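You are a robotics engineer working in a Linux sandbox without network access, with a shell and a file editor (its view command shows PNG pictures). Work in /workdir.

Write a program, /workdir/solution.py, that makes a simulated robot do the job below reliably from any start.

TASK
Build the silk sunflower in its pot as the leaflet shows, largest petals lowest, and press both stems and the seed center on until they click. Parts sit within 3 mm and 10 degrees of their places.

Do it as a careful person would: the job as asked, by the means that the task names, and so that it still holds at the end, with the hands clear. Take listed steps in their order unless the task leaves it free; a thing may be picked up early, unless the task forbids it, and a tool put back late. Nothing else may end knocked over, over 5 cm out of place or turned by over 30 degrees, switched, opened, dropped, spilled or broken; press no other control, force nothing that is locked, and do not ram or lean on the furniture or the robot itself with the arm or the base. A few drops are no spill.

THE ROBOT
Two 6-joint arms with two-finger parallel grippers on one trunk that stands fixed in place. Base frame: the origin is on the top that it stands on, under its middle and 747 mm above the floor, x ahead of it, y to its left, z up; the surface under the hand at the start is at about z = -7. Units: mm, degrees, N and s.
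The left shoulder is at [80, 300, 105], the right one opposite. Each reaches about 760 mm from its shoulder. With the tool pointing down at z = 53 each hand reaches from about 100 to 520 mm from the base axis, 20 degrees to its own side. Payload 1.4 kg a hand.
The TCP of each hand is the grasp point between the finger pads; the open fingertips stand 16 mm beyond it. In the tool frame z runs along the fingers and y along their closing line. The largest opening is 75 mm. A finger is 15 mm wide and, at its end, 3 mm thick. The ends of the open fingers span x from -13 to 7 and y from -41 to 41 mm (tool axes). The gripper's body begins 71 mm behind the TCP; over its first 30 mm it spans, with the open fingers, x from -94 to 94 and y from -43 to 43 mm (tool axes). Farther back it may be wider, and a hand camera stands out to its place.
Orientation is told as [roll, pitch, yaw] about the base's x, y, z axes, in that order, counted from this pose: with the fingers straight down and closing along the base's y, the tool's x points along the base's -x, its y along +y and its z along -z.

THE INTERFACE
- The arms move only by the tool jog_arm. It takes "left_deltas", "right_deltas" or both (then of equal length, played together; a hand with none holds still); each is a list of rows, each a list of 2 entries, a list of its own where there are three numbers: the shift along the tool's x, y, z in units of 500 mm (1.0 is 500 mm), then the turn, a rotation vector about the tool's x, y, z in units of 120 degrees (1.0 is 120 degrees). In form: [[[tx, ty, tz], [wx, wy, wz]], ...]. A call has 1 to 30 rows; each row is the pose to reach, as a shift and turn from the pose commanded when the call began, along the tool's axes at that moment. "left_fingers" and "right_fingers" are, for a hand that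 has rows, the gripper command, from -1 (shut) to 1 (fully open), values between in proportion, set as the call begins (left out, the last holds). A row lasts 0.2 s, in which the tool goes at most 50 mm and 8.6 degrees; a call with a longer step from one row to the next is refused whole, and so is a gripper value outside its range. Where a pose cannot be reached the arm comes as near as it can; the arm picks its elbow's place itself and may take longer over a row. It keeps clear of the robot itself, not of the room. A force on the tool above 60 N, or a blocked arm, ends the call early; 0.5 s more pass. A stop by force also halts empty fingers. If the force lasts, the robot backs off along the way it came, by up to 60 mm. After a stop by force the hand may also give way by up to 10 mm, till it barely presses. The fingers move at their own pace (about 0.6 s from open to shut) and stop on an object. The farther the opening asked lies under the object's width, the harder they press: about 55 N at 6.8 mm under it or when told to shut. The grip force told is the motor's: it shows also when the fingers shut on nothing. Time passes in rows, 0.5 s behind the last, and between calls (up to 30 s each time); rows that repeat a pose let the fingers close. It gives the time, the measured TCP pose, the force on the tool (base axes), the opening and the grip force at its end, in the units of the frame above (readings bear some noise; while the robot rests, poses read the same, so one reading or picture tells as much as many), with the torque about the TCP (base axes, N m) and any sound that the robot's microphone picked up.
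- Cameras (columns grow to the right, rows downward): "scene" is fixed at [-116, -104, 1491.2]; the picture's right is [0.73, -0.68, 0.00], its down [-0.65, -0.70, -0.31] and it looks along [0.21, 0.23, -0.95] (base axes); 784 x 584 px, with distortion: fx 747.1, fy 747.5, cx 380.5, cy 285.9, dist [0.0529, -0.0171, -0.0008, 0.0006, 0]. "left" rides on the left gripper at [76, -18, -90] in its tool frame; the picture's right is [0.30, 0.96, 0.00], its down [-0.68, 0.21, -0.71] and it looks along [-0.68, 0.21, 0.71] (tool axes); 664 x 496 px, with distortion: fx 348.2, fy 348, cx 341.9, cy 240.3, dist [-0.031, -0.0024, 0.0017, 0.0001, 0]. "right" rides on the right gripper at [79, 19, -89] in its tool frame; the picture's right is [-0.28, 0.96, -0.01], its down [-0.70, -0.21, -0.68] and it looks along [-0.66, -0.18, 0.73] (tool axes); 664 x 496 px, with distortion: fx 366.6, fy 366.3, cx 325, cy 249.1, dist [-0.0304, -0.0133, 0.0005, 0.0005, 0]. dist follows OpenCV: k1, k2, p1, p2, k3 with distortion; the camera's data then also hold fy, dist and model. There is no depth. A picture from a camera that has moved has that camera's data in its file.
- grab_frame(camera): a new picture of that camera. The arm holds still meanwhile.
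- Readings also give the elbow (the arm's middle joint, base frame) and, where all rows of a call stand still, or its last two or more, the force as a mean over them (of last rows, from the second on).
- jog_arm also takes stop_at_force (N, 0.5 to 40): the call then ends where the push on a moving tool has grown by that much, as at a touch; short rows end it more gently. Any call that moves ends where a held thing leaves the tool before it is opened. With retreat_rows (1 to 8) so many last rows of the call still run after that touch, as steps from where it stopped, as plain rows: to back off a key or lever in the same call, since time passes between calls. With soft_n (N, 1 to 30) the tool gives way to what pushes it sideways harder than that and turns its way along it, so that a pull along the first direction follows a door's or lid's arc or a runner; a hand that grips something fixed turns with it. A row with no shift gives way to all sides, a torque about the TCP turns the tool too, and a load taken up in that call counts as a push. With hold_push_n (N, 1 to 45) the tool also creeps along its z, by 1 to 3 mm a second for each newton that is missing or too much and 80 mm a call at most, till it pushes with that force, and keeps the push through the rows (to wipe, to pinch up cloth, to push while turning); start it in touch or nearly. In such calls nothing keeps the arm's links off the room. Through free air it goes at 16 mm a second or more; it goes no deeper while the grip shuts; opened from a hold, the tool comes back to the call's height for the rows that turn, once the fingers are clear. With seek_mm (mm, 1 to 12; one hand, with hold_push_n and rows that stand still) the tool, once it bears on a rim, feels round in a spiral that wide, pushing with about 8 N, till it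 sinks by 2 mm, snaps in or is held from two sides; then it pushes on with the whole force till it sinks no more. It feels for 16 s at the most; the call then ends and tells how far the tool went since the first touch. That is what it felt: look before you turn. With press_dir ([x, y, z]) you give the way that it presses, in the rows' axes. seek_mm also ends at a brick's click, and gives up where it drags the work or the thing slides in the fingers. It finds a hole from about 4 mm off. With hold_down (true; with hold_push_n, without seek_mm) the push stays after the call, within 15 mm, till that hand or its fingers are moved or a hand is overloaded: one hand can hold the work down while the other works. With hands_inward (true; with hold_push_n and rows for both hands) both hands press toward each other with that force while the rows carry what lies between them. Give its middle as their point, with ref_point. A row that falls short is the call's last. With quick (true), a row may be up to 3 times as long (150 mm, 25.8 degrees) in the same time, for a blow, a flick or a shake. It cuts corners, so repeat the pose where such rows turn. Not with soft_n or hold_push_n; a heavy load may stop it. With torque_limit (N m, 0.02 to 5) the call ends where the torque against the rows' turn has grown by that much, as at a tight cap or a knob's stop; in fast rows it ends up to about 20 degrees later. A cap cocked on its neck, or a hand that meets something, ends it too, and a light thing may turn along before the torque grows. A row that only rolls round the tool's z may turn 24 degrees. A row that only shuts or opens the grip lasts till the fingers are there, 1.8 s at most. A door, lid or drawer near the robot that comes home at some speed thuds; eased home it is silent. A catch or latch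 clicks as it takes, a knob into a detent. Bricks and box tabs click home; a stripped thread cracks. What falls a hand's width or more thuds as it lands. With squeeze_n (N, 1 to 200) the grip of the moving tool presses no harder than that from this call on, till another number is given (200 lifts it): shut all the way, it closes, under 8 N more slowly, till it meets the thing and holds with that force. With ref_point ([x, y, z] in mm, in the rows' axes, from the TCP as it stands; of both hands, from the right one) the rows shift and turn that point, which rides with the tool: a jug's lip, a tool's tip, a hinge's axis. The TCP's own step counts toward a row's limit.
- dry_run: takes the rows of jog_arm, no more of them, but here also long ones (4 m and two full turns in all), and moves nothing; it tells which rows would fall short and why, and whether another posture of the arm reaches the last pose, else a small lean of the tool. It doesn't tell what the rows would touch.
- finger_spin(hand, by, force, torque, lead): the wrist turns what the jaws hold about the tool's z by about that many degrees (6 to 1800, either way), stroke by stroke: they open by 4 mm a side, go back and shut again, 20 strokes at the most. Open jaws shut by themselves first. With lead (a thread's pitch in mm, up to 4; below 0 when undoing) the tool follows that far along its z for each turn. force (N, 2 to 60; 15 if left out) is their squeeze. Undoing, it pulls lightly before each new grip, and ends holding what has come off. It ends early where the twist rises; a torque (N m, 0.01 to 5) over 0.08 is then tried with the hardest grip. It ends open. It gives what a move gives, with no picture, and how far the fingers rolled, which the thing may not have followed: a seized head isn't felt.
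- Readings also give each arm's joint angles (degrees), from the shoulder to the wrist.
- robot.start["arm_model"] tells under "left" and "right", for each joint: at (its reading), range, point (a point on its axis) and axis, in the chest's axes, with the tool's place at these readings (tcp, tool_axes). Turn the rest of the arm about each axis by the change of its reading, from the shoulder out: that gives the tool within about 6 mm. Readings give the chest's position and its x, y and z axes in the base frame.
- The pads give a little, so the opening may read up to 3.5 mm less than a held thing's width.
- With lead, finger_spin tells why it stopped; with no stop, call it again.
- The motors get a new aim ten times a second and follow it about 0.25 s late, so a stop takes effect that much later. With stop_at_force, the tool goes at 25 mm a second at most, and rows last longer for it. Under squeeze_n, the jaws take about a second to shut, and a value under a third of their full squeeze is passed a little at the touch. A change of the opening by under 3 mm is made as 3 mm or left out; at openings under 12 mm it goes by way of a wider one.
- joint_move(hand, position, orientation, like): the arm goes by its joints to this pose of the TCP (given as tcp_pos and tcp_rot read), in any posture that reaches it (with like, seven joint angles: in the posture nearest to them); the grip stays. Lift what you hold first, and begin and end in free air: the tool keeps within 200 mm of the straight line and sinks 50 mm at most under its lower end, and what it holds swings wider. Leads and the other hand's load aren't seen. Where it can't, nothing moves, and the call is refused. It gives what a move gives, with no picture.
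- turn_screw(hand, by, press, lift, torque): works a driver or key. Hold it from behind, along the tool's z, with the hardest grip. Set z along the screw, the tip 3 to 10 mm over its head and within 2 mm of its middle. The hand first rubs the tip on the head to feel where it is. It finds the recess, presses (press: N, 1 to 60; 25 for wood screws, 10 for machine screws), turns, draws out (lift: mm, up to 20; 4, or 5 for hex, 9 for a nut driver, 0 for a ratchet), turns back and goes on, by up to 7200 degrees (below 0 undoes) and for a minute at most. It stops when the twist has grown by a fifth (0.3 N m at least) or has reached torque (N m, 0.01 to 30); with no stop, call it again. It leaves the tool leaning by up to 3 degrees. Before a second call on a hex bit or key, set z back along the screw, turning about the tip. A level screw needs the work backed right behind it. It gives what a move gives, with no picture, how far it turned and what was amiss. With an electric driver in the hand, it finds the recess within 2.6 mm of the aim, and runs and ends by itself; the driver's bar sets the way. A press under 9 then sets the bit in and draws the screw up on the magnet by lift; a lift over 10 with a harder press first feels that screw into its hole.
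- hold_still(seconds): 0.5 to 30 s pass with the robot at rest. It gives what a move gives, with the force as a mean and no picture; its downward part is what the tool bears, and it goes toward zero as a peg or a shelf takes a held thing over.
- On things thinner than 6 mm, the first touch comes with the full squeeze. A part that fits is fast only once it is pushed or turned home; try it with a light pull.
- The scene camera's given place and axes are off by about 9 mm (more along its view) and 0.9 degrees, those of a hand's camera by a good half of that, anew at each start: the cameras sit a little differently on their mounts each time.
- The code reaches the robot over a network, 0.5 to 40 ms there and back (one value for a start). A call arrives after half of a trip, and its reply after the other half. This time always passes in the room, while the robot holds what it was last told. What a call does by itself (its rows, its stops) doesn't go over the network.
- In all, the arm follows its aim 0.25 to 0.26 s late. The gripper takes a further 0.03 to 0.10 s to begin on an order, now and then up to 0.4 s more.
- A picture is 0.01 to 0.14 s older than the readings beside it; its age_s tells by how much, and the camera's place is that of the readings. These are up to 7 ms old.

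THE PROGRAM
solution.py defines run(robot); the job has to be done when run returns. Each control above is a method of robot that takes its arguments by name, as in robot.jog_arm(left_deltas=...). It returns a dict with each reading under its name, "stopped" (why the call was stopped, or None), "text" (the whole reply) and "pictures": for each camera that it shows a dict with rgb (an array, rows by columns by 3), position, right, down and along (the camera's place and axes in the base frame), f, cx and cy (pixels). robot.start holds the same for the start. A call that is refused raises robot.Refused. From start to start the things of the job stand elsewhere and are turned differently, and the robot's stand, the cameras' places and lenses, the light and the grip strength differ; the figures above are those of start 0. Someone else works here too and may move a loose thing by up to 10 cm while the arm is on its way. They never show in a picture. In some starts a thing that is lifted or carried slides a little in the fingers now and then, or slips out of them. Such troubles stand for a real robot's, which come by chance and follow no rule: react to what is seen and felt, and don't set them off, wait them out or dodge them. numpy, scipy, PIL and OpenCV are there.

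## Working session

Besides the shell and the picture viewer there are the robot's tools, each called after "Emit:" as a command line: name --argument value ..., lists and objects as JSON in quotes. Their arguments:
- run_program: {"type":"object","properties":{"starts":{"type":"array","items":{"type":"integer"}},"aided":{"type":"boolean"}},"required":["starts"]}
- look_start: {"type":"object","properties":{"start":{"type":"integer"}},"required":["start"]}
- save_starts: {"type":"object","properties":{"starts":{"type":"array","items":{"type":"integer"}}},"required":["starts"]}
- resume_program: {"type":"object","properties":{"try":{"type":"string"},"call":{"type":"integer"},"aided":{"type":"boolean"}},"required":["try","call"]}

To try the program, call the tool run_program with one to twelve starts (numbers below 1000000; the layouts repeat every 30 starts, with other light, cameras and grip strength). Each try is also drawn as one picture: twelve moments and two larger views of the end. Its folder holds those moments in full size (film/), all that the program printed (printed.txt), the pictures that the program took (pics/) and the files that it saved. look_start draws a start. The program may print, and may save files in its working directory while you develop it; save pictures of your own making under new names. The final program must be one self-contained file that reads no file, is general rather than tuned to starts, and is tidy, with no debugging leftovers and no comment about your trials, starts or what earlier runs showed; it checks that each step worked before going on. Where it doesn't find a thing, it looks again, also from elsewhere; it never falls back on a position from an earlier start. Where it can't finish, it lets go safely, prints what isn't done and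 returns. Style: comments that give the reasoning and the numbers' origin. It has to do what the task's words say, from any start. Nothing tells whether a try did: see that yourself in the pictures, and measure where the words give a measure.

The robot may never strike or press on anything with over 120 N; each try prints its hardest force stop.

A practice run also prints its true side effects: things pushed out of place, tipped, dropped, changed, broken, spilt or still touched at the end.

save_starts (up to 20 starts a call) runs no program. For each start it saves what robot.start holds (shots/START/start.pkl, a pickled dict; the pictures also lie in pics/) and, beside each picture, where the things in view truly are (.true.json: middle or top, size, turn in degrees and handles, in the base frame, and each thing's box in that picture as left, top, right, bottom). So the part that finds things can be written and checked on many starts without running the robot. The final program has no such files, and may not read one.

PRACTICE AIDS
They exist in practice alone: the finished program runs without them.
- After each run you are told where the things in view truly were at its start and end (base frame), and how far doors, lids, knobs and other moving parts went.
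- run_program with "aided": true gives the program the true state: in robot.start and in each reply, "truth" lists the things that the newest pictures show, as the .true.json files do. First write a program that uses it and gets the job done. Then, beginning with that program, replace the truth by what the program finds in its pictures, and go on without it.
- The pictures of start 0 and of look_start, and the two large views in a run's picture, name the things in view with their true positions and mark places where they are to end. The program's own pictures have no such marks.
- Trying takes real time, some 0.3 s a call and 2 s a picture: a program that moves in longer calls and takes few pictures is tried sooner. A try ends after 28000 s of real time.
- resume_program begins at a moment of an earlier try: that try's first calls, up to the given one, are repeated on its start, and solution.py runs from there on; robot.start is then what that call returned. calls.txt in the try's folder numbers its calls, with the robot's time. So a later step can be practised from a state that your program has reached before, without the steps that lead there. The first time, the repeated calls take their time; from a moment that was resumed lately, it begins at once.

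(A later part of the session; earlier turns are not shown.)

```bash
cd /workdir && cat dev/src/85_build.py dev/src/72_look.py
```

```text
# ---------------------------------------------------------------------------------------------
# Building
# ---------------------------------------------------------------------------------------------
# How deep the parts that click go over their pegs, or the lower stem into the pot; and how far
# the stems' shoulders, on which the loose parts stack, lie under their tips.
CLICK_DEPTH = {LOWER: 28.3, UPPER: 14.0, SEED: 13.7}
SHOULDER = {LOWER: 61.0, UPPER: 53.4}


def peg_of(flower):
    """What the next part goes onto."""
    return [thing for thing in flower if thing.kind in (POT, *STEMS)][-1]


def seat_of(rig):
    """The next part as it should sit."""
    kind, peg, below = ORDER[len(rig.flower)], peg_of(rig.flower), rig.flower[-1]
    bottom = peg.on_axis(CLICK_DEPTH[kind]) if kind in CLICK_DEPTH else peg.on_axis(SHOULDER[peg.kind])
    if kind not in CLICK_DEPTH and below is not peg:
        bottom = peg.on_axis((peg.p[2] - below.p[2]) / rig.scale)
    facing = rig.facing + (LEAF_TURNS[below.kind is LEAF] if kind is LEAF else 0.0)
    seat = Thing(kind, bottom + kind.length * rig.scale * UP, turn([0, 0, facing]), rig.scale, lifted=True)
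    seat.lean = 0.5 if kind in CLICK_DEPTH else 3.0
    return seat


def rise_for(rig, seat):
    """How far over its seat a part, or the hand that has left it, is clear of the flower."""
    kind = seat.kind
    clear = max(kind.length + 20, 8 - kind.hanging[:, 3].min()) * rig.scale
    return max(peg_of(rig.flower).p[2] + clear - seat.p[2], kind.depth + 12)


def seat_ease(arm, seat):
    stems = [part for part in arm.rig.flower if part.kind in STEMS]
    return ease(arm, seat, rise_for(arm.rig, seat), stems, seat.kind in CLICK_DEPTH)


def next_grip(rig):
    """The best grip that takes the next part straight to its seat, and each arm's ease at the seat."""
    seat = seat_of(rig)
    there = {arm: seat_ease(arm, seat) for arm in rig.arms}
    return best(Grip(arm, thing, table_ease(arm, thing), there[arm])
                for arm in rig.arms for thing in rig.waiting(seat.kind)), there


def rehearse(rig, facing):
    """Go through the rest of the job in thought, with the bow facing this way.

    Gives how well it goes, and the parts over which the flower would grow before their turn.
    """
    loose, flower, rig.facing = rig.loose, rig.flower, facing
    total, trapped = 0.0, []
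    for kind in ORDER[len(flower):]:
        (grip, there), seat = next_grip(rig), seat_of(rig)
        if grip.score > 0:
            total += min(grip.score, 3.0)
        else:
            movable = kind not in STEMS and best(Grip(arm, seat, there[arm], there[arm]) for arm in rig.arms).score > 0
            total -= 2.0 if movable else 30.0
            if movable and kind is not BOW and norm(grip.thing.middle - flower[0].middle) < 220:
                trapped.append((grip.thing, there))
        rig.loose = [thing for thing in rig.loose if thing is not grip.thing]
        balls = seat.balls()
        total += min((distance_to(rig.solids(without=rig.flower), balls[:, :3]) - balls[:, 3]).min() - 20, 0) / 2
        rig.flower = rig.flower + [seat]
    rig.loose, rig.flower = loose, flower
    return total, facing, trapped


def plan_facing(rig):
    """Pot and stem are round, so the flower may face any way: take the one that suits the arms."""
    _, rig.facing, trapped = max(rehearse(rig, facing) for facing in np.arange(0.0, 360, 20))
    for thing, there in trapped:
        set_aside(rig, thing, there)
    rig.planned = True


def find_peg(arm):
    """Measure the peg with this arm's own camera; the pot may have slid, and the flower with it."""
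    peg = peg_of(arm.rig.flower)
    before = peg.p
    measure(arm, peg)
    for thing in arm.rig.flower:
        if thing is not peg:
            thing.p = thing.p + peg.p - before


def enter(arm, mouth):
    """Bring the held part's lower end 5 mm past a peg's tip, a step on it, or the mouth of a hole.

    If it stands on the rim, it is lifted and tried a little to the side; rubbing round under a
    push would drag the pot.
    """
    for aside in [np.zeros(3)] * 2 + [radius * level(a) for radius, step in ((1.3, 90), (2.6, 45)) for a in range(0, 360, step)]:
        end = arm.held.on_axis(arm.held.kind.length)
        if arm.point(end)[2] > mouth[2] + 2 and norm((arm.point(end) - mouth - aside)[:2]) > 0.45:
            arm.centre(end, mouth + aside + 4 * UP)
        if arm.creep(end, mouth + aside - 5 * UP, 1.5):
            note("   entered", aside.round(1), (arm.point(end) - mouth).round(1), arm.rig.robot.n)
            return aside
        print("   blocked", aside.round(1), (arm.point(end) - mouth).round(1), arm.rig.robot.n)
        arm.relax()
        arm.creep(end, mouth + aside + 4 * UP, 3.0)
        check_hold(arm)
    raise Trouble("the %s does not go on" % arm.held.kind.name)


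def push_home(arm, seat, force):
    """Slide the held part down its peg to the seat, then push with up to `force` or until it clicks."""
    rig, heard = arm.rig, arm.rig.clicks
    end, goal = arm.held.on_axis(seat.kind.length), seat.on_axis(seat.kind.length)
    if arm.point(end)[2] > goal[2] + 7:
        arm.creep(end, goal + 6 * UP, 4.0, 0.8)
    if arm.point(end)[2] > goal[2]:
        arm.creep(end, goal - 0.3 * UP, 2.0, 0.8)
    note("   down", (arm.point(end) - goal).round(1), arm.force, "clicks", rig.clicks)
    for push in np.arange(4.0, force + 1, 3.0):
        if rig.clicks > heard:
            break
        aim = arm.reading + push_offsets(arm.side, arm.q, end, -push * UP)
        arm.drive([np.clip(aim, RANGES[:, 0] + 0.3, RANGES[:, 1] - 0.3)], 0.5)
        note("   press", push, arm.force.round(1), (arm.point(end) - goal).round(1), rig.clicks - heard)


def mount(arm):
    """Put the held part on the flower."""
    rig, kind = arm.rig, arm.held.kind
    find_peg(arm)
    peg, seat = peg_of(rig.flower), seat_of(rig)
    for _ in range(3):
        p, R = placing_pose(arm, seat, seat_ease(arm, seat))
        arm.approach(p + rise_for(rig, seat) * UP, R)
        if not check_hold(arm):
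            break
    rig.clicks = 0
    arm.creep(arm.held.on_axis(kind.length), peg.p + 5 * UP, 4.0)
    aside = enter(arm, peg.p)
    if kind in (BOW, LEAF):  # the collars pass the thin tip easily, and then meet the thick shaft
        aside = enter(arm, peg.on_axis(13.6))
    seat.p = seat.p + aside
    rig.unchecked = seat
    push_home(arm, seat, HARD_PRESS * (kind in CLICK_DEPTH))
    seat.p = let_go(arm).p


def inspect(arm):
    """Measure how the newest part sits. If all is well it joins the flower; else it is set right."""
    rig, part, seat = arm.rig, arm.rig.unchecked, seat_of(arm.rig)
    kind, peg = part.kind, peg_of(rig.flower)
    rig.flower.append(part)
    try:
        measure(arm, part)
    finally:
        rig.flower.pop()
    high = part.p[2] - seat.p[2]
    askew = 0.0 if kind.marks is None else wrap(part.facing - seat.facing)
    print("%s: %.1f mm high, %.0f degrees askew, leans %.0f" % (kind.name, high, askew, norm(turn_of(swing(part.R[:, 2], UP)))), (part.p - seat.p)[:2].round(1), rig.robot.n)
    for thing in rig.flower + [seat]:
        thing.p = thing.p + (part.p - seat.p) * [1, 1, 0]
    # The task allows 3 mm and 10 degrees; a leaf's own weight tips it by half of the latter.
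    if abs(high) < 2.4 and (kind is not LEAF or abs(askew) < 4.5) and (rig.clicks or kind not in CLICK_DEPTH):
        if kind is BOW:
            rig.facing = part.facing
        peg.shown = (peg.p[2] - seat.p[2]) / rig.scale - 1
        rig.flower.append(seat)
        rig.unchecked = None
        return
    raise Lost("not seated")


def recover(rig, trouble):
    """Bring what is known up to date after a step went wrong."""
    print("Trouble:", trouble, rig.robot.n)
    for arm in rig.arms:
        if arm.held is not None:
            arm.fingers(0.0)
            if not holds(arm, arm.held):
                print("The %s slipped out of the fingers." % arm.held.kind.name)
                rig.hints = [arm.source, Thing(arm.held.kind, at_height(arm.pose[0], rig.table), np.eye(3), rig.scale)]
                arm.held = None
                arm.fingers(FULL_OPENING / 2)
    if isinstance(trouble, Missing):
        thing = trouble.thing
        gone = (*STEMS, BLOCK) if thing in rig.loose and thing.kind in (*STEMS, BLOCK) else ()
        rig.hints = [other for other in rig.loose if other is thing or other.kind in gone]
        rig.loose = [other for other in rig.loose if other not in rig.hints]


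def advance(rig):
    """Do the next thing that the job needs."""
    holder = [arm for arm in rig.arms if arm.held is not None]
    if holder:
        rig.unchecked = None
        mount(holder[0])
    elif rig.unchecked is not None:
        inspect(rig.working)
    else:
        take_stock(rig)
        if ORDER[len(rig.flower)] is BOW and not rig.planned:
            plan_facing(rig)
        grip, there = next_grip(rig)
        if grip.score > 0:
            fetch(rig.use(grip.arm), grip.thing, there[grip.arm])
        else:
            set_aside(rig, grip.thing, there)


def build(rig):
    first_look(rig)
    moves, done = 0, 0
    while len(rig.flower) < len(ORDER):
        moves, done = moves + 1 if len(rig.flower) == done else 1, len(rig.flower)
        if moves > 14:
            raise Lost("too many tries")
        try:
            advance(rig)
        except Lost:
            raise
        except Trouble as trouble:
            recover(rig, trouble)


# ---------------------------------------------------------------------------------------------
# Close looks
# ---------------------------------------------------------------------------------------------
# A part in plain sight shows over 80 % of its edges, one on the flower over 50, a wrong place about 25.
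GOOD_SHARE, FAIR_SHARE = 0.6, 0.42


class Missing(Trouble):
    """A thing is not where it was thought to be."""

    def __init__(self, thing):
        super().__init__("the %s is not where it was" % thing.kind.name)
        self.thing = thing


def in_frame(arm, local, margin):
    """Whether the hand's camera shows points of the tool frame, `margin` mm clear of the fingers."""
    eye, axes = arm.mount
    seen = (local - eye) @ axes
    shown = np.all(np.abs(seen[..., :2]) < [0.82, 0.61] * seen[..., 2:], -1)
    shown[shown] = ~behind_fingers(eye, local[shown], FULL_OPENING if arm.held is None else arm.width, margin)
    return shown


def view_posture(arm, middle, size, distance, elevation, before=(), without=(), also=None):
    """A posture whose camera has a free sight of a point, from another side than the views `before`.

    `size` is how far the sight has to be free to its sides and up and down; `also` are points
    that had better be in the picture too.
    """
    rng, count, (eye, axes) = arm.rig.rng, 4000, arm.mount
    load, solids = arm.load(), arm.rig.solids(arm, without)
    for stretch in (1.2, 1.2, 1.6, 2.0, 2.0, 2.5):
        yaws = arm.heading(middle) + rng.uniform(-110, 110, count)
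        R = tool_axes(yaws, rng.uniform(-15, 55, count))
        flat = rng.uniform([-0.8, -0.6], [0.8, 0.4], (count, 2))
        away = distance * rng.uniform(0.9, 1.0 + rng.uniform(0, stretch, count))
        p = middle - (R @ (eye + away[:, None] * unit(np.c_[flat, np.ones(count)]) @ axes.T)[..., None])[..., 0]
        q, room = arm.solve(p, R)
        places = p + R @ eye
        across = unit(np.cross(middle - places, UP))
        keys = middle + np.stack([a * size[0] * across + b * size[1] * UP
                                  for b in (0, 1, -1) for a in (0, 1, -1)], 1)
        local = (keys - p[:, None]) @ R
        slope = np.degrees(np.arcsin(unit(places - middle)[:, 2]))
        score = (-3 * away / distance - np.abs(slope - elevation) / 15 - norm(flat) + 4 * steady(arm.side, q)
                 - np.abs(yaws - arm.heading(middle)) / 90 - norm((q - arm.q) * JOINT_STRIDE) / 500)
        if also is not None:
            score += 3 * in_frame(arm, (also - p[:, None]) @ R, 3.0).mean(1)
        if before:
            apart = np.array([norm(unit(places - middle) - unit(view.place - middle)) for view in before]).min(0)
            score += 6 * np.minimum(apart, 0.8)
        best = np.flatnonzero((room > 4) & (slope > 3) & in_frame(arm, local, 3.0).all(1))
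        best = best[np.argsort(-score[best])]
        for first in range(0, len(best), 40):
            chunk = best[first:first + 40]
            free = arm.gaps(q[chunk], arm.hand(FULL_OPENING if arm.held is None else 0.0)) > 16
            rays = unit(local[chunk] - eye)
            past = norm(np.cross(rays[:, :, None], load[:, :3] - eye)) - load[:, 3]
            free &= np.all((past > 0) | (rays @ (load[:, :3] - eye).T < 0), (1, 2))
            shares = np.linspace(0.05, 0.95, 19)[:, None, None]
            sight = keys[chunk][:, None, :3] * (1 - shares) + places[chunk][:, None, None] * shares
            free &= distance_to(solids, sight).min((1, 2)) > 0
            if free.any():
                return q[chunk[free.argmax()]]
    raise Trouble("no place to look from")


def look_at(arm, *where, **more):
    arm.travel(view_posture(arm, *where, **more), FULL_OPENING if arm.held is None else None)
    return arm.look()


def fit_thing(thing, views, search, sizing=False):
    spread = [5.0, 5.0, 5.0, thing.lean, thing.lean, 0, 0.02 * sizing]
    model, upright = thing.kind.model.above(-thing.shown), turn([0, 0, thing.facing])
    return max((fit_model(model, views, thing.p, upright, scale, spread, search)
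                for scale in (np.arange(0.93, 1.09, 0.015) if sizing else [thing.scale])), key=lambda fit: sum(fit.shares))


def facing_in(thing, views, around=180.0):
    """The turn about its axis (degrees) that best lays a leaf's or the bow's marks on its colour."""
    turns = np.arange(-around, around + 0.5, 1.0)
    marks = thing.kind.marks
    points = thing.p + thing.scale * marks[:, :3] @ (thing.R @ turn(np.multiply.outer(turns, UP))).transpose(0, 2, 1)
    score = -1e-3 * np.abs(turns)
    for view in views:
        coloured = np.clip(thing.kind.model.tint(colours_at(view, view.pixels(points))) / 0.15 - 0.7, 0, 1)
        score = score + ((coloured - 0.5) * view.shows(points) * marks[:, 3]).sum(1)
    return turns[np.argmax(ndimage.gaussian_filter1d(score, 2.5))]


def measure(arm, thing, count=2, sizing=False):
    """Look at a thing from `count` sides and put it where the pictures show it."""
    kind = thing.kind
    half = min(thing.shown, 60.0) / 2 if kind is not POT else 4.0
    size = (45.0 if kind is POT else 26.0 if kind is SEED else 14.0), half + 3
    distance = 165.0 if kind is POT else 140.0
    tried, good = [], []
    while len(good) < count:
        if len(tried) - len(good) >= (3 if good or thing in arm.rig.flower else 2):
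            raise Missing(thing)
        marks = None if kind.marks is None else thing.p + kind.marks[::5, :3] @ thing.R.T
        tried.append(look_at(arm, thing.on_axis(half), size, distance, 25.0 if kind in STEMS else 45.0,
                             tried, [thing], marks))
        fit = fit_thing(thing, good + tried[-1:], 8.0 if good else 18.0, sizing)
        if fit.share > (FAIR_SHARE if thing in arm.rig.flower else GOOD_SHARE):
            good.append(tried[-1])
            thing.p, thing.R, thing.scale = fit.p, fit.R, fit.scale
    if kind.marks is not None:
        thing.R = thing.R @ turn([0, 0, facing_in(thing, good, 40.0 if thing in arm.rig.flower else 180.0)])
```

```bash
cd /workdir && cat dev/src/64_parts.py dev/src/62_edges.py
```

```text
# ---------------------------------------------------------------------------------------------
# The parts. Sizes were measured in close pictures and hold for a pot 100 mm wide; the whole kit
# is scaled by one factor, which is measured on the pot. A part's frame has its origin in the
# middle of its top (of the collar or hub, where it has one).
# ---------------------------------------------------------------------------------------------
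class Kind:
    def __init__(self, name, model, tall, length, body, width=0.0, depth=0.0, grips=None, marks=None, hanging=None):
        self.name, self.model = name, model
        self.tall = tall  # its top over the table, as it waits
        self.length = length  # from its top to its bottom, along its axis
        self.body = np.array(body, float)  # upright cylinders round it: x, y, radius, low, high
        self.hanging = np.array(hanging or body, float)  # the same once it is lifted: petals droop
        self.width, self.depth = width, depth  # where it is gripped: diameter, and fingertips below its top
        self.grips = grips  # allowed bearings of the fingers against its own x; None if it is round
        self.marks = marks  # points on it and beside it that tell which way it faces
        self.reach = (norm(self.body[:, :2]) + self.body[:, 2]).max()


def marks_along(points, aside):
    """Points on a part (weight 1) and beside it (weight -1), for both its mirror halves."""
    on = np.array(points, float)
    return np.vstack([np.c_[on, np.ones(len(on))], np.c_[on + aside, -np.ones(len(on))]])


ROUND, NEAR_SIDE, FAR_SIDE = (0, 180), (0, 65), (110, 180)


def collar(tint):
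    return Round([(11.2, 0), (11.2, -14.95)], tint, [(6.05, 0, dark, ROUND)], spacing=0.7)


HUB = Round([(11.4, 0), (11.4, -9.8)], None, [(4.1, 0, dark, ROUND), (11.4, 0, None, NEAR_SIDE)], spacing=0.7)
POT = Kind("pot", Round([(50, 0), (50, -12)], None, [(46, 0, green, NEAR_SIDE), (45.7, -3, green, FAR_SIDE),
                                                     (10.1, -0.2, pure_green, ROUND)], -6, 2.0),
           66.7, 66.7, [[0, 0, 50, -66.7, 0]])
# The stems are gripped just over their shoulders, so that they cannot slide up under the press.
LOWER = Kind("lower stem", Round([(2.5, 0), (3.8, -2), (3.8, -13.6), (5.65, -15.6), (5.65, -61), (8.5, -61),
                                  (8.5, -67), (4.7, -67), (4.7, -93), (3.2, -95.3)], green),
             101.0, 95.3, [[0, 0, 8.5, -95.3, 0]], 11.3, 58.0)
UPPER = Kind("upper stem", Round([(2.5, 0), (3.7, -2), (3.7, -54), (7.6, -54), (7.6, -90)], green),
             95.7, 90.0, [[0, 0, 7.6, -90, 0]], 7.4, 51.0)
# The bow's x runs along the loop that is on the right when its tails point at the viewer. It is
# gripped between the loops and above the tails.
BOW = Kind("bow", collar(red), 15.0, 15.0, [[0, -6, 45, -15, 0]], 22.4, 8.0, [-10, 0, 10, 170, 180, 190],
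           np.vstack([marks_along([[s * (3 + 19 * u), -11 - 30 * u, -10 - 4.5 * u] for u in np.linspace(0.3, 0.9, 7)]
                                  + [[s * x, 0, -8] for x in (15, 18, 42)], [side * 7, side * s * 6, 0])
                      for s in (1, -1) for side in (1, -1)]))
LEAF = Kind("leaf", collar(green), 15.0, 15.0, [[0, 0, 12, -15, 0], [48, 0, 28, -15, 0], [75, 0, 17, -15, -4]],
            22.4, 11.0, [k + half for half in (0, 180) for k in range(-40, 41, 10)],
            np.vstack([marks_along([[x, s * (y - 3), z] for x, y, z in ((35, 23, -5), (40, 25.5, -5), (46, 26.5, -5.5),
                                                                       (53, 25, -6.5), (60, 22, -7.5), (68, 17.5, -9),
                                                                       (75, 13, -11), (83, 7, -13))], [0, s * 6, 0])
                       for s in (1, -1)]))
HUB_BODY = [0, 0, 12, -10, 0]
CALYX = Kind("calyx", HUB.above(-5), 9.8, 10.0, [HUB_BODY, [0, 0, 43, -10, -4]], 22.8, 7.0,
             hanging=[HUB_BODY, [0, 0, 43, -18, -4]])
LARGE = Kind("large petal ring", HUB, 12.6, 10.0, [HUB_BODY, [0, 0, 74, -13, -4]], 22.8, 7.5,
             hanging=[HUB_BODY, [0, 0, 40, -22, -4], [0, 0, 68, -50, -20]])
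MIDDLE = Kind("middle petal ring", HUB, 13.1, 10.0, [HUB_BODY, [0, 0, 63, -13, -4]], 22.8, 7.5,
              hanging=[HUB_BODY, [0, 0, 38, -22, -4], [0, 0, 58, -44, -16]])
SMALL = Kind("small petal ring", HUB, 11.7, 10.0, [HUB_BODY, [0, 0, 50, -12, -4]], 22.8, 7.5,
             hanging=[HUB_BODY, [0, 0, 49, -26, -4]])
SEED = Kind("seed center", Round([(15.3, 0), (21.2, -2), (24.4, -6.5), (24.7, -19.9)], dark, spacing=1.5),
            20.0, 20.0, [[0, 0, 25, -20, 0]], 49.4, 15.0)
BLOCK = Kind("stem block", None, 34.0, 34.0, [[0, 0, 66, -34, 0]])
BLOCK_HALF, STEM_HOLES = np.array([62.0, 28.5, 17.0]), np.array([[33.4, 0, 0], [-33.4, 0, 0]])
STEMS = (LOWER, UPPER)
# The leaflet's steps. Its pictures show the lower leaf 10 degrees from the bow's right loop and
# the upper leaf over the left loop.
ORDER = [POT, LOWER, BOW, LEAF, LEAF, UPPER, CALYX, LARGE, MIDDLE, SMALL, SEED]
LEAF_TURNS = (10.0, 180.0)


class Thing:
    """A part and where it is, in the base frame or in a tool frame."""

    def __init__(self, kind, p, R, scale, lifted=False):
        self.kind, self.p, self.R, self.scale = kind, p, R, scale
        self.body = kind.hanging if lifted else kind.body
        self.shown = kind.tall - 35.0 if kind in STEMS else kind.length + 1  # how much of it is in sight
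        self.lean = 1.5 if kind in STEMS else 0.4  # how far off upright it may stand, degrees

    def moved(self, p, R):
        """The thing as it is carried, seen from a frame in which its present frame has the pose p, R."""
        return Thing(self.kind, p + R @ self.p, R @ self.R, self.scale, lifted=True)

    @property
    def facing(self):
        return bearing_of(self.R[:, 0])

    @property
    def middle(self):
        """The middle of its outline, on the base frame's floor."""
        return at_height(self.p + self.R[:, :2] @ self.kind.body[:, :2].mean(0), 0.0)

    def on_axis(self, below):
        return self.p - below * self.scale * self.R[:, 2]

    def solids(self):
        if self.kind is BLOCK:
            return [Box(self.on_axis(BLOCK_HALF[2]), self.R, BLOCK_HALF * self.scale + [3, 3, 0])]
        return [Post(self.p + self.R @ [x, y, 0], radius, self.p[2] + low, self.p[2] + high)
                for x, y, radius, low, high in self.body * self.scale]

    def balls(self):
        balls = []
        for x, y, radius, low, high in self.body * self.scale:
            size = min(radius, 9.0)
            for z in np.linspace(low + size, high - size, int((high - low) / 12)) if high - low > 24 else [(low + high) / 2]:
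                for out in np.arange(radius - size, -0.1, -2 * size):
                    balls += [[*(np.array([x, y, z]) + out * level(a)), size]
                              for a in np.linspace(0, 360, int(3 * out / size) + 1, endpoint=False)]
        balls = np.array(balls)
        return np.c_[self.p + balls[:, :3] @ self.R.T, balls[:, 3]]


# ---------------------------------------------------------------------------------------------
# Measuring: a model's edges are drawn into the pictures and moved until they lie on real edges.
# ---------------------------------------------------------------------------------------------
# How much a colour looks like a kind of surface. Only differences across an edge are used, so
# the cameras' colour casts do not matter.
def green(c):
    return (2 * c[..., 1] - c[..., 0] - c[..., 2]) / (c.sum(-1) + 30) * 2


def pure_green(c):
    return (c[..., 1] - c[..., 0]) / (c.sum(-1) + 30) * 4


def red(c):
    return (c[..., 0] - c[..., 1]) / (c.sum(-1) + 30) * 2


def dark(c):
    return -np.log(c.sum(-1) + 30)


class Edges:
    """Points on a model's edges, with a direction that points outward in the picture.

    `tint` tells what the inner side should look like; None stands for any change of colour.
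    """

    def __init__(self, points, tangents, outward, tint):
        self.points, self.tangents, self.outward, self.tint = points, tangents, outward, tint

    def keep(self, chosen):
        return Edges(self.points[chosen], self.tangents[chosen], self.outward[chosen], self.tint)

    def drawn(self, view, p, R):
        """Pixels and their outward normals."""
        points = p + self.points @ R.T
        pixels = view.pixels(points)
        normals = unit(view.pixels(points + 0.2 * self.tangents @ R.T) - pixels)[:, ::-1] * [1, -1]
        side = ((view.pixels(points + 0.2 * self.outward @ R.T) - pixels) * normals).sum(1, keepdims=True)
        return pixels, normals * np.where(side < 0, -1, 1)


def colours_at(view, pixels):
    flat = pixels.reshape(len(pixels), -1, 2).astype(np.float32)
    return cv2.remap(view.smooth, flat, None, cv2.INTER_LINEAR,
                     borderMode=cv2.BORDER_REPLICATE).reshape(pixels.shape[:-1] + (3,))


def edge_strength(view, pixels, normals, tint):
    """From 0 to 1: how clear an edge of the right kind runs through these pixels."""
    inner, before, behind, outer = (colours_at(view, pixels + k * normals) for k in (-2.0, -0.8, 0.8, 2.0))
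    step = norm(before - behind) / np.sqrt(before.mean(-1) + behind.mean(-1) + 30)
    strength = step / (step + 1.0)
    if tint is not None:
        strength = strength * np.clip((tint(inner) - tint(outer)) / 0.08, 0, 1)
    return strength * view.inside(pixels, 3)


def best_shift(view, drawn, reach):
    """The shift of the whole drawing (pixels) that puts most of it on edges."""
    best = np.zeros(2)
    for spacing, count in ((2.0, int(reach / 2) + 1), (0.7, 3)):
        steps = np.arange(-count, count + 1) * spacing
        shifts = best + np.stack(np.meshgrid(steps, steps), -1).reshape(-1, 2)
        score = sum(edge_strength(view, pixels[::2, None] + shifts, normals[::2, None], tint).sum(0)
                    for pixels, normals, tint in drawn)
        best = shifts[np.argmax(score * (1 - 0.1 * (norm(shifts) / reach) ** 2))]
    return best


def nearest_edges(view, pixels, normals, tint, reach):
    """For each point: the way along its normal to the edge (pixels), and that edge's strength."""
    steps = np.arange(-reach - 0.5, reach + 0.6, 0.5)
    spots = pixels[:, None] + steps[:, None] * normals[:, None]
    along = normals[:, None, ::-1] * [1, -1]
    strength = np.mean([edge_strength(view, spots + k * along, normals[:, None], tint) for k in (-1, 0, 1)], 0)
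    peaks = strength[:, 1:-1] * (strength[:, 1:-1] >= np.maximum(strength[:, :-2], strength[:, 2:]))
    peak = (peaks * (1 - 0.3 * (steps[1:-1] / reach) ** 2)).argmax(1)
    a, b, c = (strength[np.arange(len(peak)), peak + k] for k in range(3))
    fine = np.clip(0.5 * (a - c) / np.minimum(a - 2 * b + c, -1e-6), -1, 1)
    return steps[peak + 1] + 0.5 * fine, peaks[np.arange(len(peak)), peak]


class Fit:
    """Where a model was found: place, axes and size, and the share of its edges that were seen."""

    def __init__(self, p, R, scale, shares=(0.0,), spread=None):
        self.p, self.R, self.scale, self.shares, self.spread = p, R, scale, shares, spread
        self.share = min(shares)

    @property
    def lean(self):
        return np.degrees(np.arccos(np.clip(self.R[2, 2], -1, 1)))


def fit_model(model, views, p, R, scale, spread, search=0.0, slack=0.35):
    """Fit a model's pose to all views at once.

    `spread` is how far the guess may be off: three shifts (mm) and three turns (degrees) along
    the guess's own axes, and the scale. `search` (mm) first slides the drawing over each picture.
    `slack` (mm) is how far each picture may be off on its own, for the play in the gears.
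    """
    def pose(x):
        return p + R @ x[:3], R @ turn(x[3:6]) * (scale + x[6])

    # Behind the pose come, for each view: its shift, and how much blur swells or shrinks things.
    zooms = [view.zoom(p) for view in views]
    spreads = np.r_[np.maximum(spread, 1e-4), np.ravel([[slack * z + 1e-3] * 2 + [0.3] * 2 for z in zooms])]
    x = np.zeros(len(spreads))
    for reach in (4.0, 3.0, 2.0, 2.0, 1.5):
        rows, misfits, weights, shares = [], [], [], []
        here = pose(x)
        for k, view in enumerate(views):
            groups = [edges.keep(view.shows(here[0] + edges.points @ here[1].T))
                      for edges in model.edges(np.linalg.solve(here[1], view.place - here[0]))]
            groups = [edges for edges in groups if len(edges.points)]
            drawn = [(*edges.drawn(view, *here), edges.tint) for edges in groups]
            own = slice(7 + 4 * k, 11 + 4 * k)
            shift = best_shift(view, drawn, search * zooms[k]) if search and drawn else x[own][:2]
            seen = []
            for edges, (pixels, normals, tint) in zip(groups, drawn):
                way, strength = nearest_edges(view, pixels + shift, normals, tint, reach)
                slope = np.zeros((len(way), len(x)))
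                for i in range(7):
                    nudged = pose(x + 1e-3 * np.eye(len(x))[i])
                    slope[:, i] = ((view.pixels(nudged[0] + edges.points @ nudged[1].T) - pixels) * normals).sum(1) * 1e3
                slope[:, own] = np.c_[normals, np.tile([tint is dark, tint is not dark], (len(way), 1))]
                misfit = way + normals @ shift - slope[:, own] @ x[own]
                rows.append(slope)
                misfits.append(misfit)
                weights.append(np.clip((strength - 0.15) / 0.35, 0, 1))
                seen.append((strength > 0.25) & (np.abs(misfit) < 0.9))
            shares.append(np.concatenate(seen).sum() / max(sum(map(len, seen)), 30) if seen else 0.0)
        if not rows:
            return Fit(p, R, scale)
        slope, misfit, weight = np.vstack(rows), np.concatenate(misfits), np.concatenate(weights)
        change, tolerance = np.zeros(len(x)), np.geomspace(30 if search else reach, 0.35 * reach, 6)
        for limit in tolerance:
            # Neighbouring points share their errors, so each counts as good to about a pixel.
            w = weight / (1 + ((misfit - slope @ change) / limit) ** 2) ** 2
            normal = slope.T @ (w[:, None] * slope) + np.diag(spreads ** -2.0)
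            change = np.linalg.solve(normal, slope.T @ (w * misfit) - x / spreads ** 2)
        x, search = x + change, 0.0
    DEBUG.update(fitx=x)
    return Fit(p + R @ x[:3], R @ turn(x[3:6]), scale + x[6], shares, np.sqrt(np.diag(np.linalg.inv(normal))[:7]))


class Round:
    """A turned part: its profile as (radius, height) from the middle of its top, downward."""

    def __init__(self, profile, tint, rims=(), lowest=-np.inf, spacing=1.0):
        self.profile, self.tint, self.spacing = np.array(profile, float), tint, spacing
        self.rims = rims  # circles on its top: radius, height, tint of the inner side, arc (degrees)
        self.lowest = lowest  # the outline is not looked for below this height

    def above(self, lowest):
        return Round(self.profile, self.tint, self.rims, max(lowest, self.lowest), self.spacing)

    def covers(self, eye, points):
        """Whether the lines from the eye through the points meet the part."""
        tall = np.diff(self.profile[:, 1]) < 0
        (r0, z0), (r1, z1) = self.profile[:-1][tall].T, self.profile[1:][tall].T
        rays = points - eye
        run = rays[:, None, :2] / np.where(np.abs(rays[:, 2]) < 1e-3, 1e-3, rays[:, 2])[:, None, None]
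        start, change = eye[:2] + run * (z0 - eye[2])[:, None], run * (z1 - z0)[:, None]
        a, b = (change ** 2).sum(2) - (r1 - r0) ** 2, (start * change).sum(2) - r0 * (r1 - r0)
        c, u = (start ** 2).sum(2) - r0 ** 2, np.clip(-b / np.maximum(a, 1e-9), 0, 1)
        return (np.minimum(np.minimum(c, a + 2 * b + c), (a * u + 2 * b) * u + c) < 0).any(1)

    def circle(self, eye, radius, z, arc=(0, 180)):
        angles = np.linspace(-180, 180, max(int(6.3 * radius / self.spacing), 30), endpoint=False)
        angles = angles[(np.abs(angles) >= arc[0]) & (np.abs(angles) <= arc[1])] + bearing_of(eye)
        return radius * level(angles) + z * UP, level(angles + 90), level(angles)

    def edges(self, eye):
        parts = [self.circle(eye, r, z)[:2] for r, z in self.profile]
        for (r0, z0), (r1, z1) in zip(self.profile, self.profile[1:]):
            if z0 - z1 > 3:
                cosine = (r0 + (r1 - r0) * (eye[2] - z0) / (z1 - z0)) / max(norm(eye[:2]), 1e-3)
                shares = np.linspace(0, 1, int((z0 - z1) / self.spacing) + 2)[1:-1, None]
                for sign in (1, -1) if abs(cosine) < 1 else ():
                    out = level(bearing_of(eye) + sign * np.degrees(np.arccos(cosine)))
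                    top, bottom = r0 * out + z0 * UP, r1 * out + z1 * UP
                    parts.append((top + shares * (bottom - top), np.tile(unit(bottom - top), (len(shares), 1))))
        points, tangents = (np.vstack(column) for column in zip(*parts))
        across = unit(np.cross(tangents, points - eye))
        one, other = self.covers(eye, points + 0.1 * across), self.covers(eye, points - 0.1 * across)
        outline = Edges(points, tangents, np.where(one[:, None], -across, across), self.tint)
        return ([outline.keep((one != other) & (points[:, 2] > self.lowest))]
                + [Edges(*self.circle(eye, r, z, arc), tint) for r, z, tint, arc in self.rims if eye[2] > z + 5])
```

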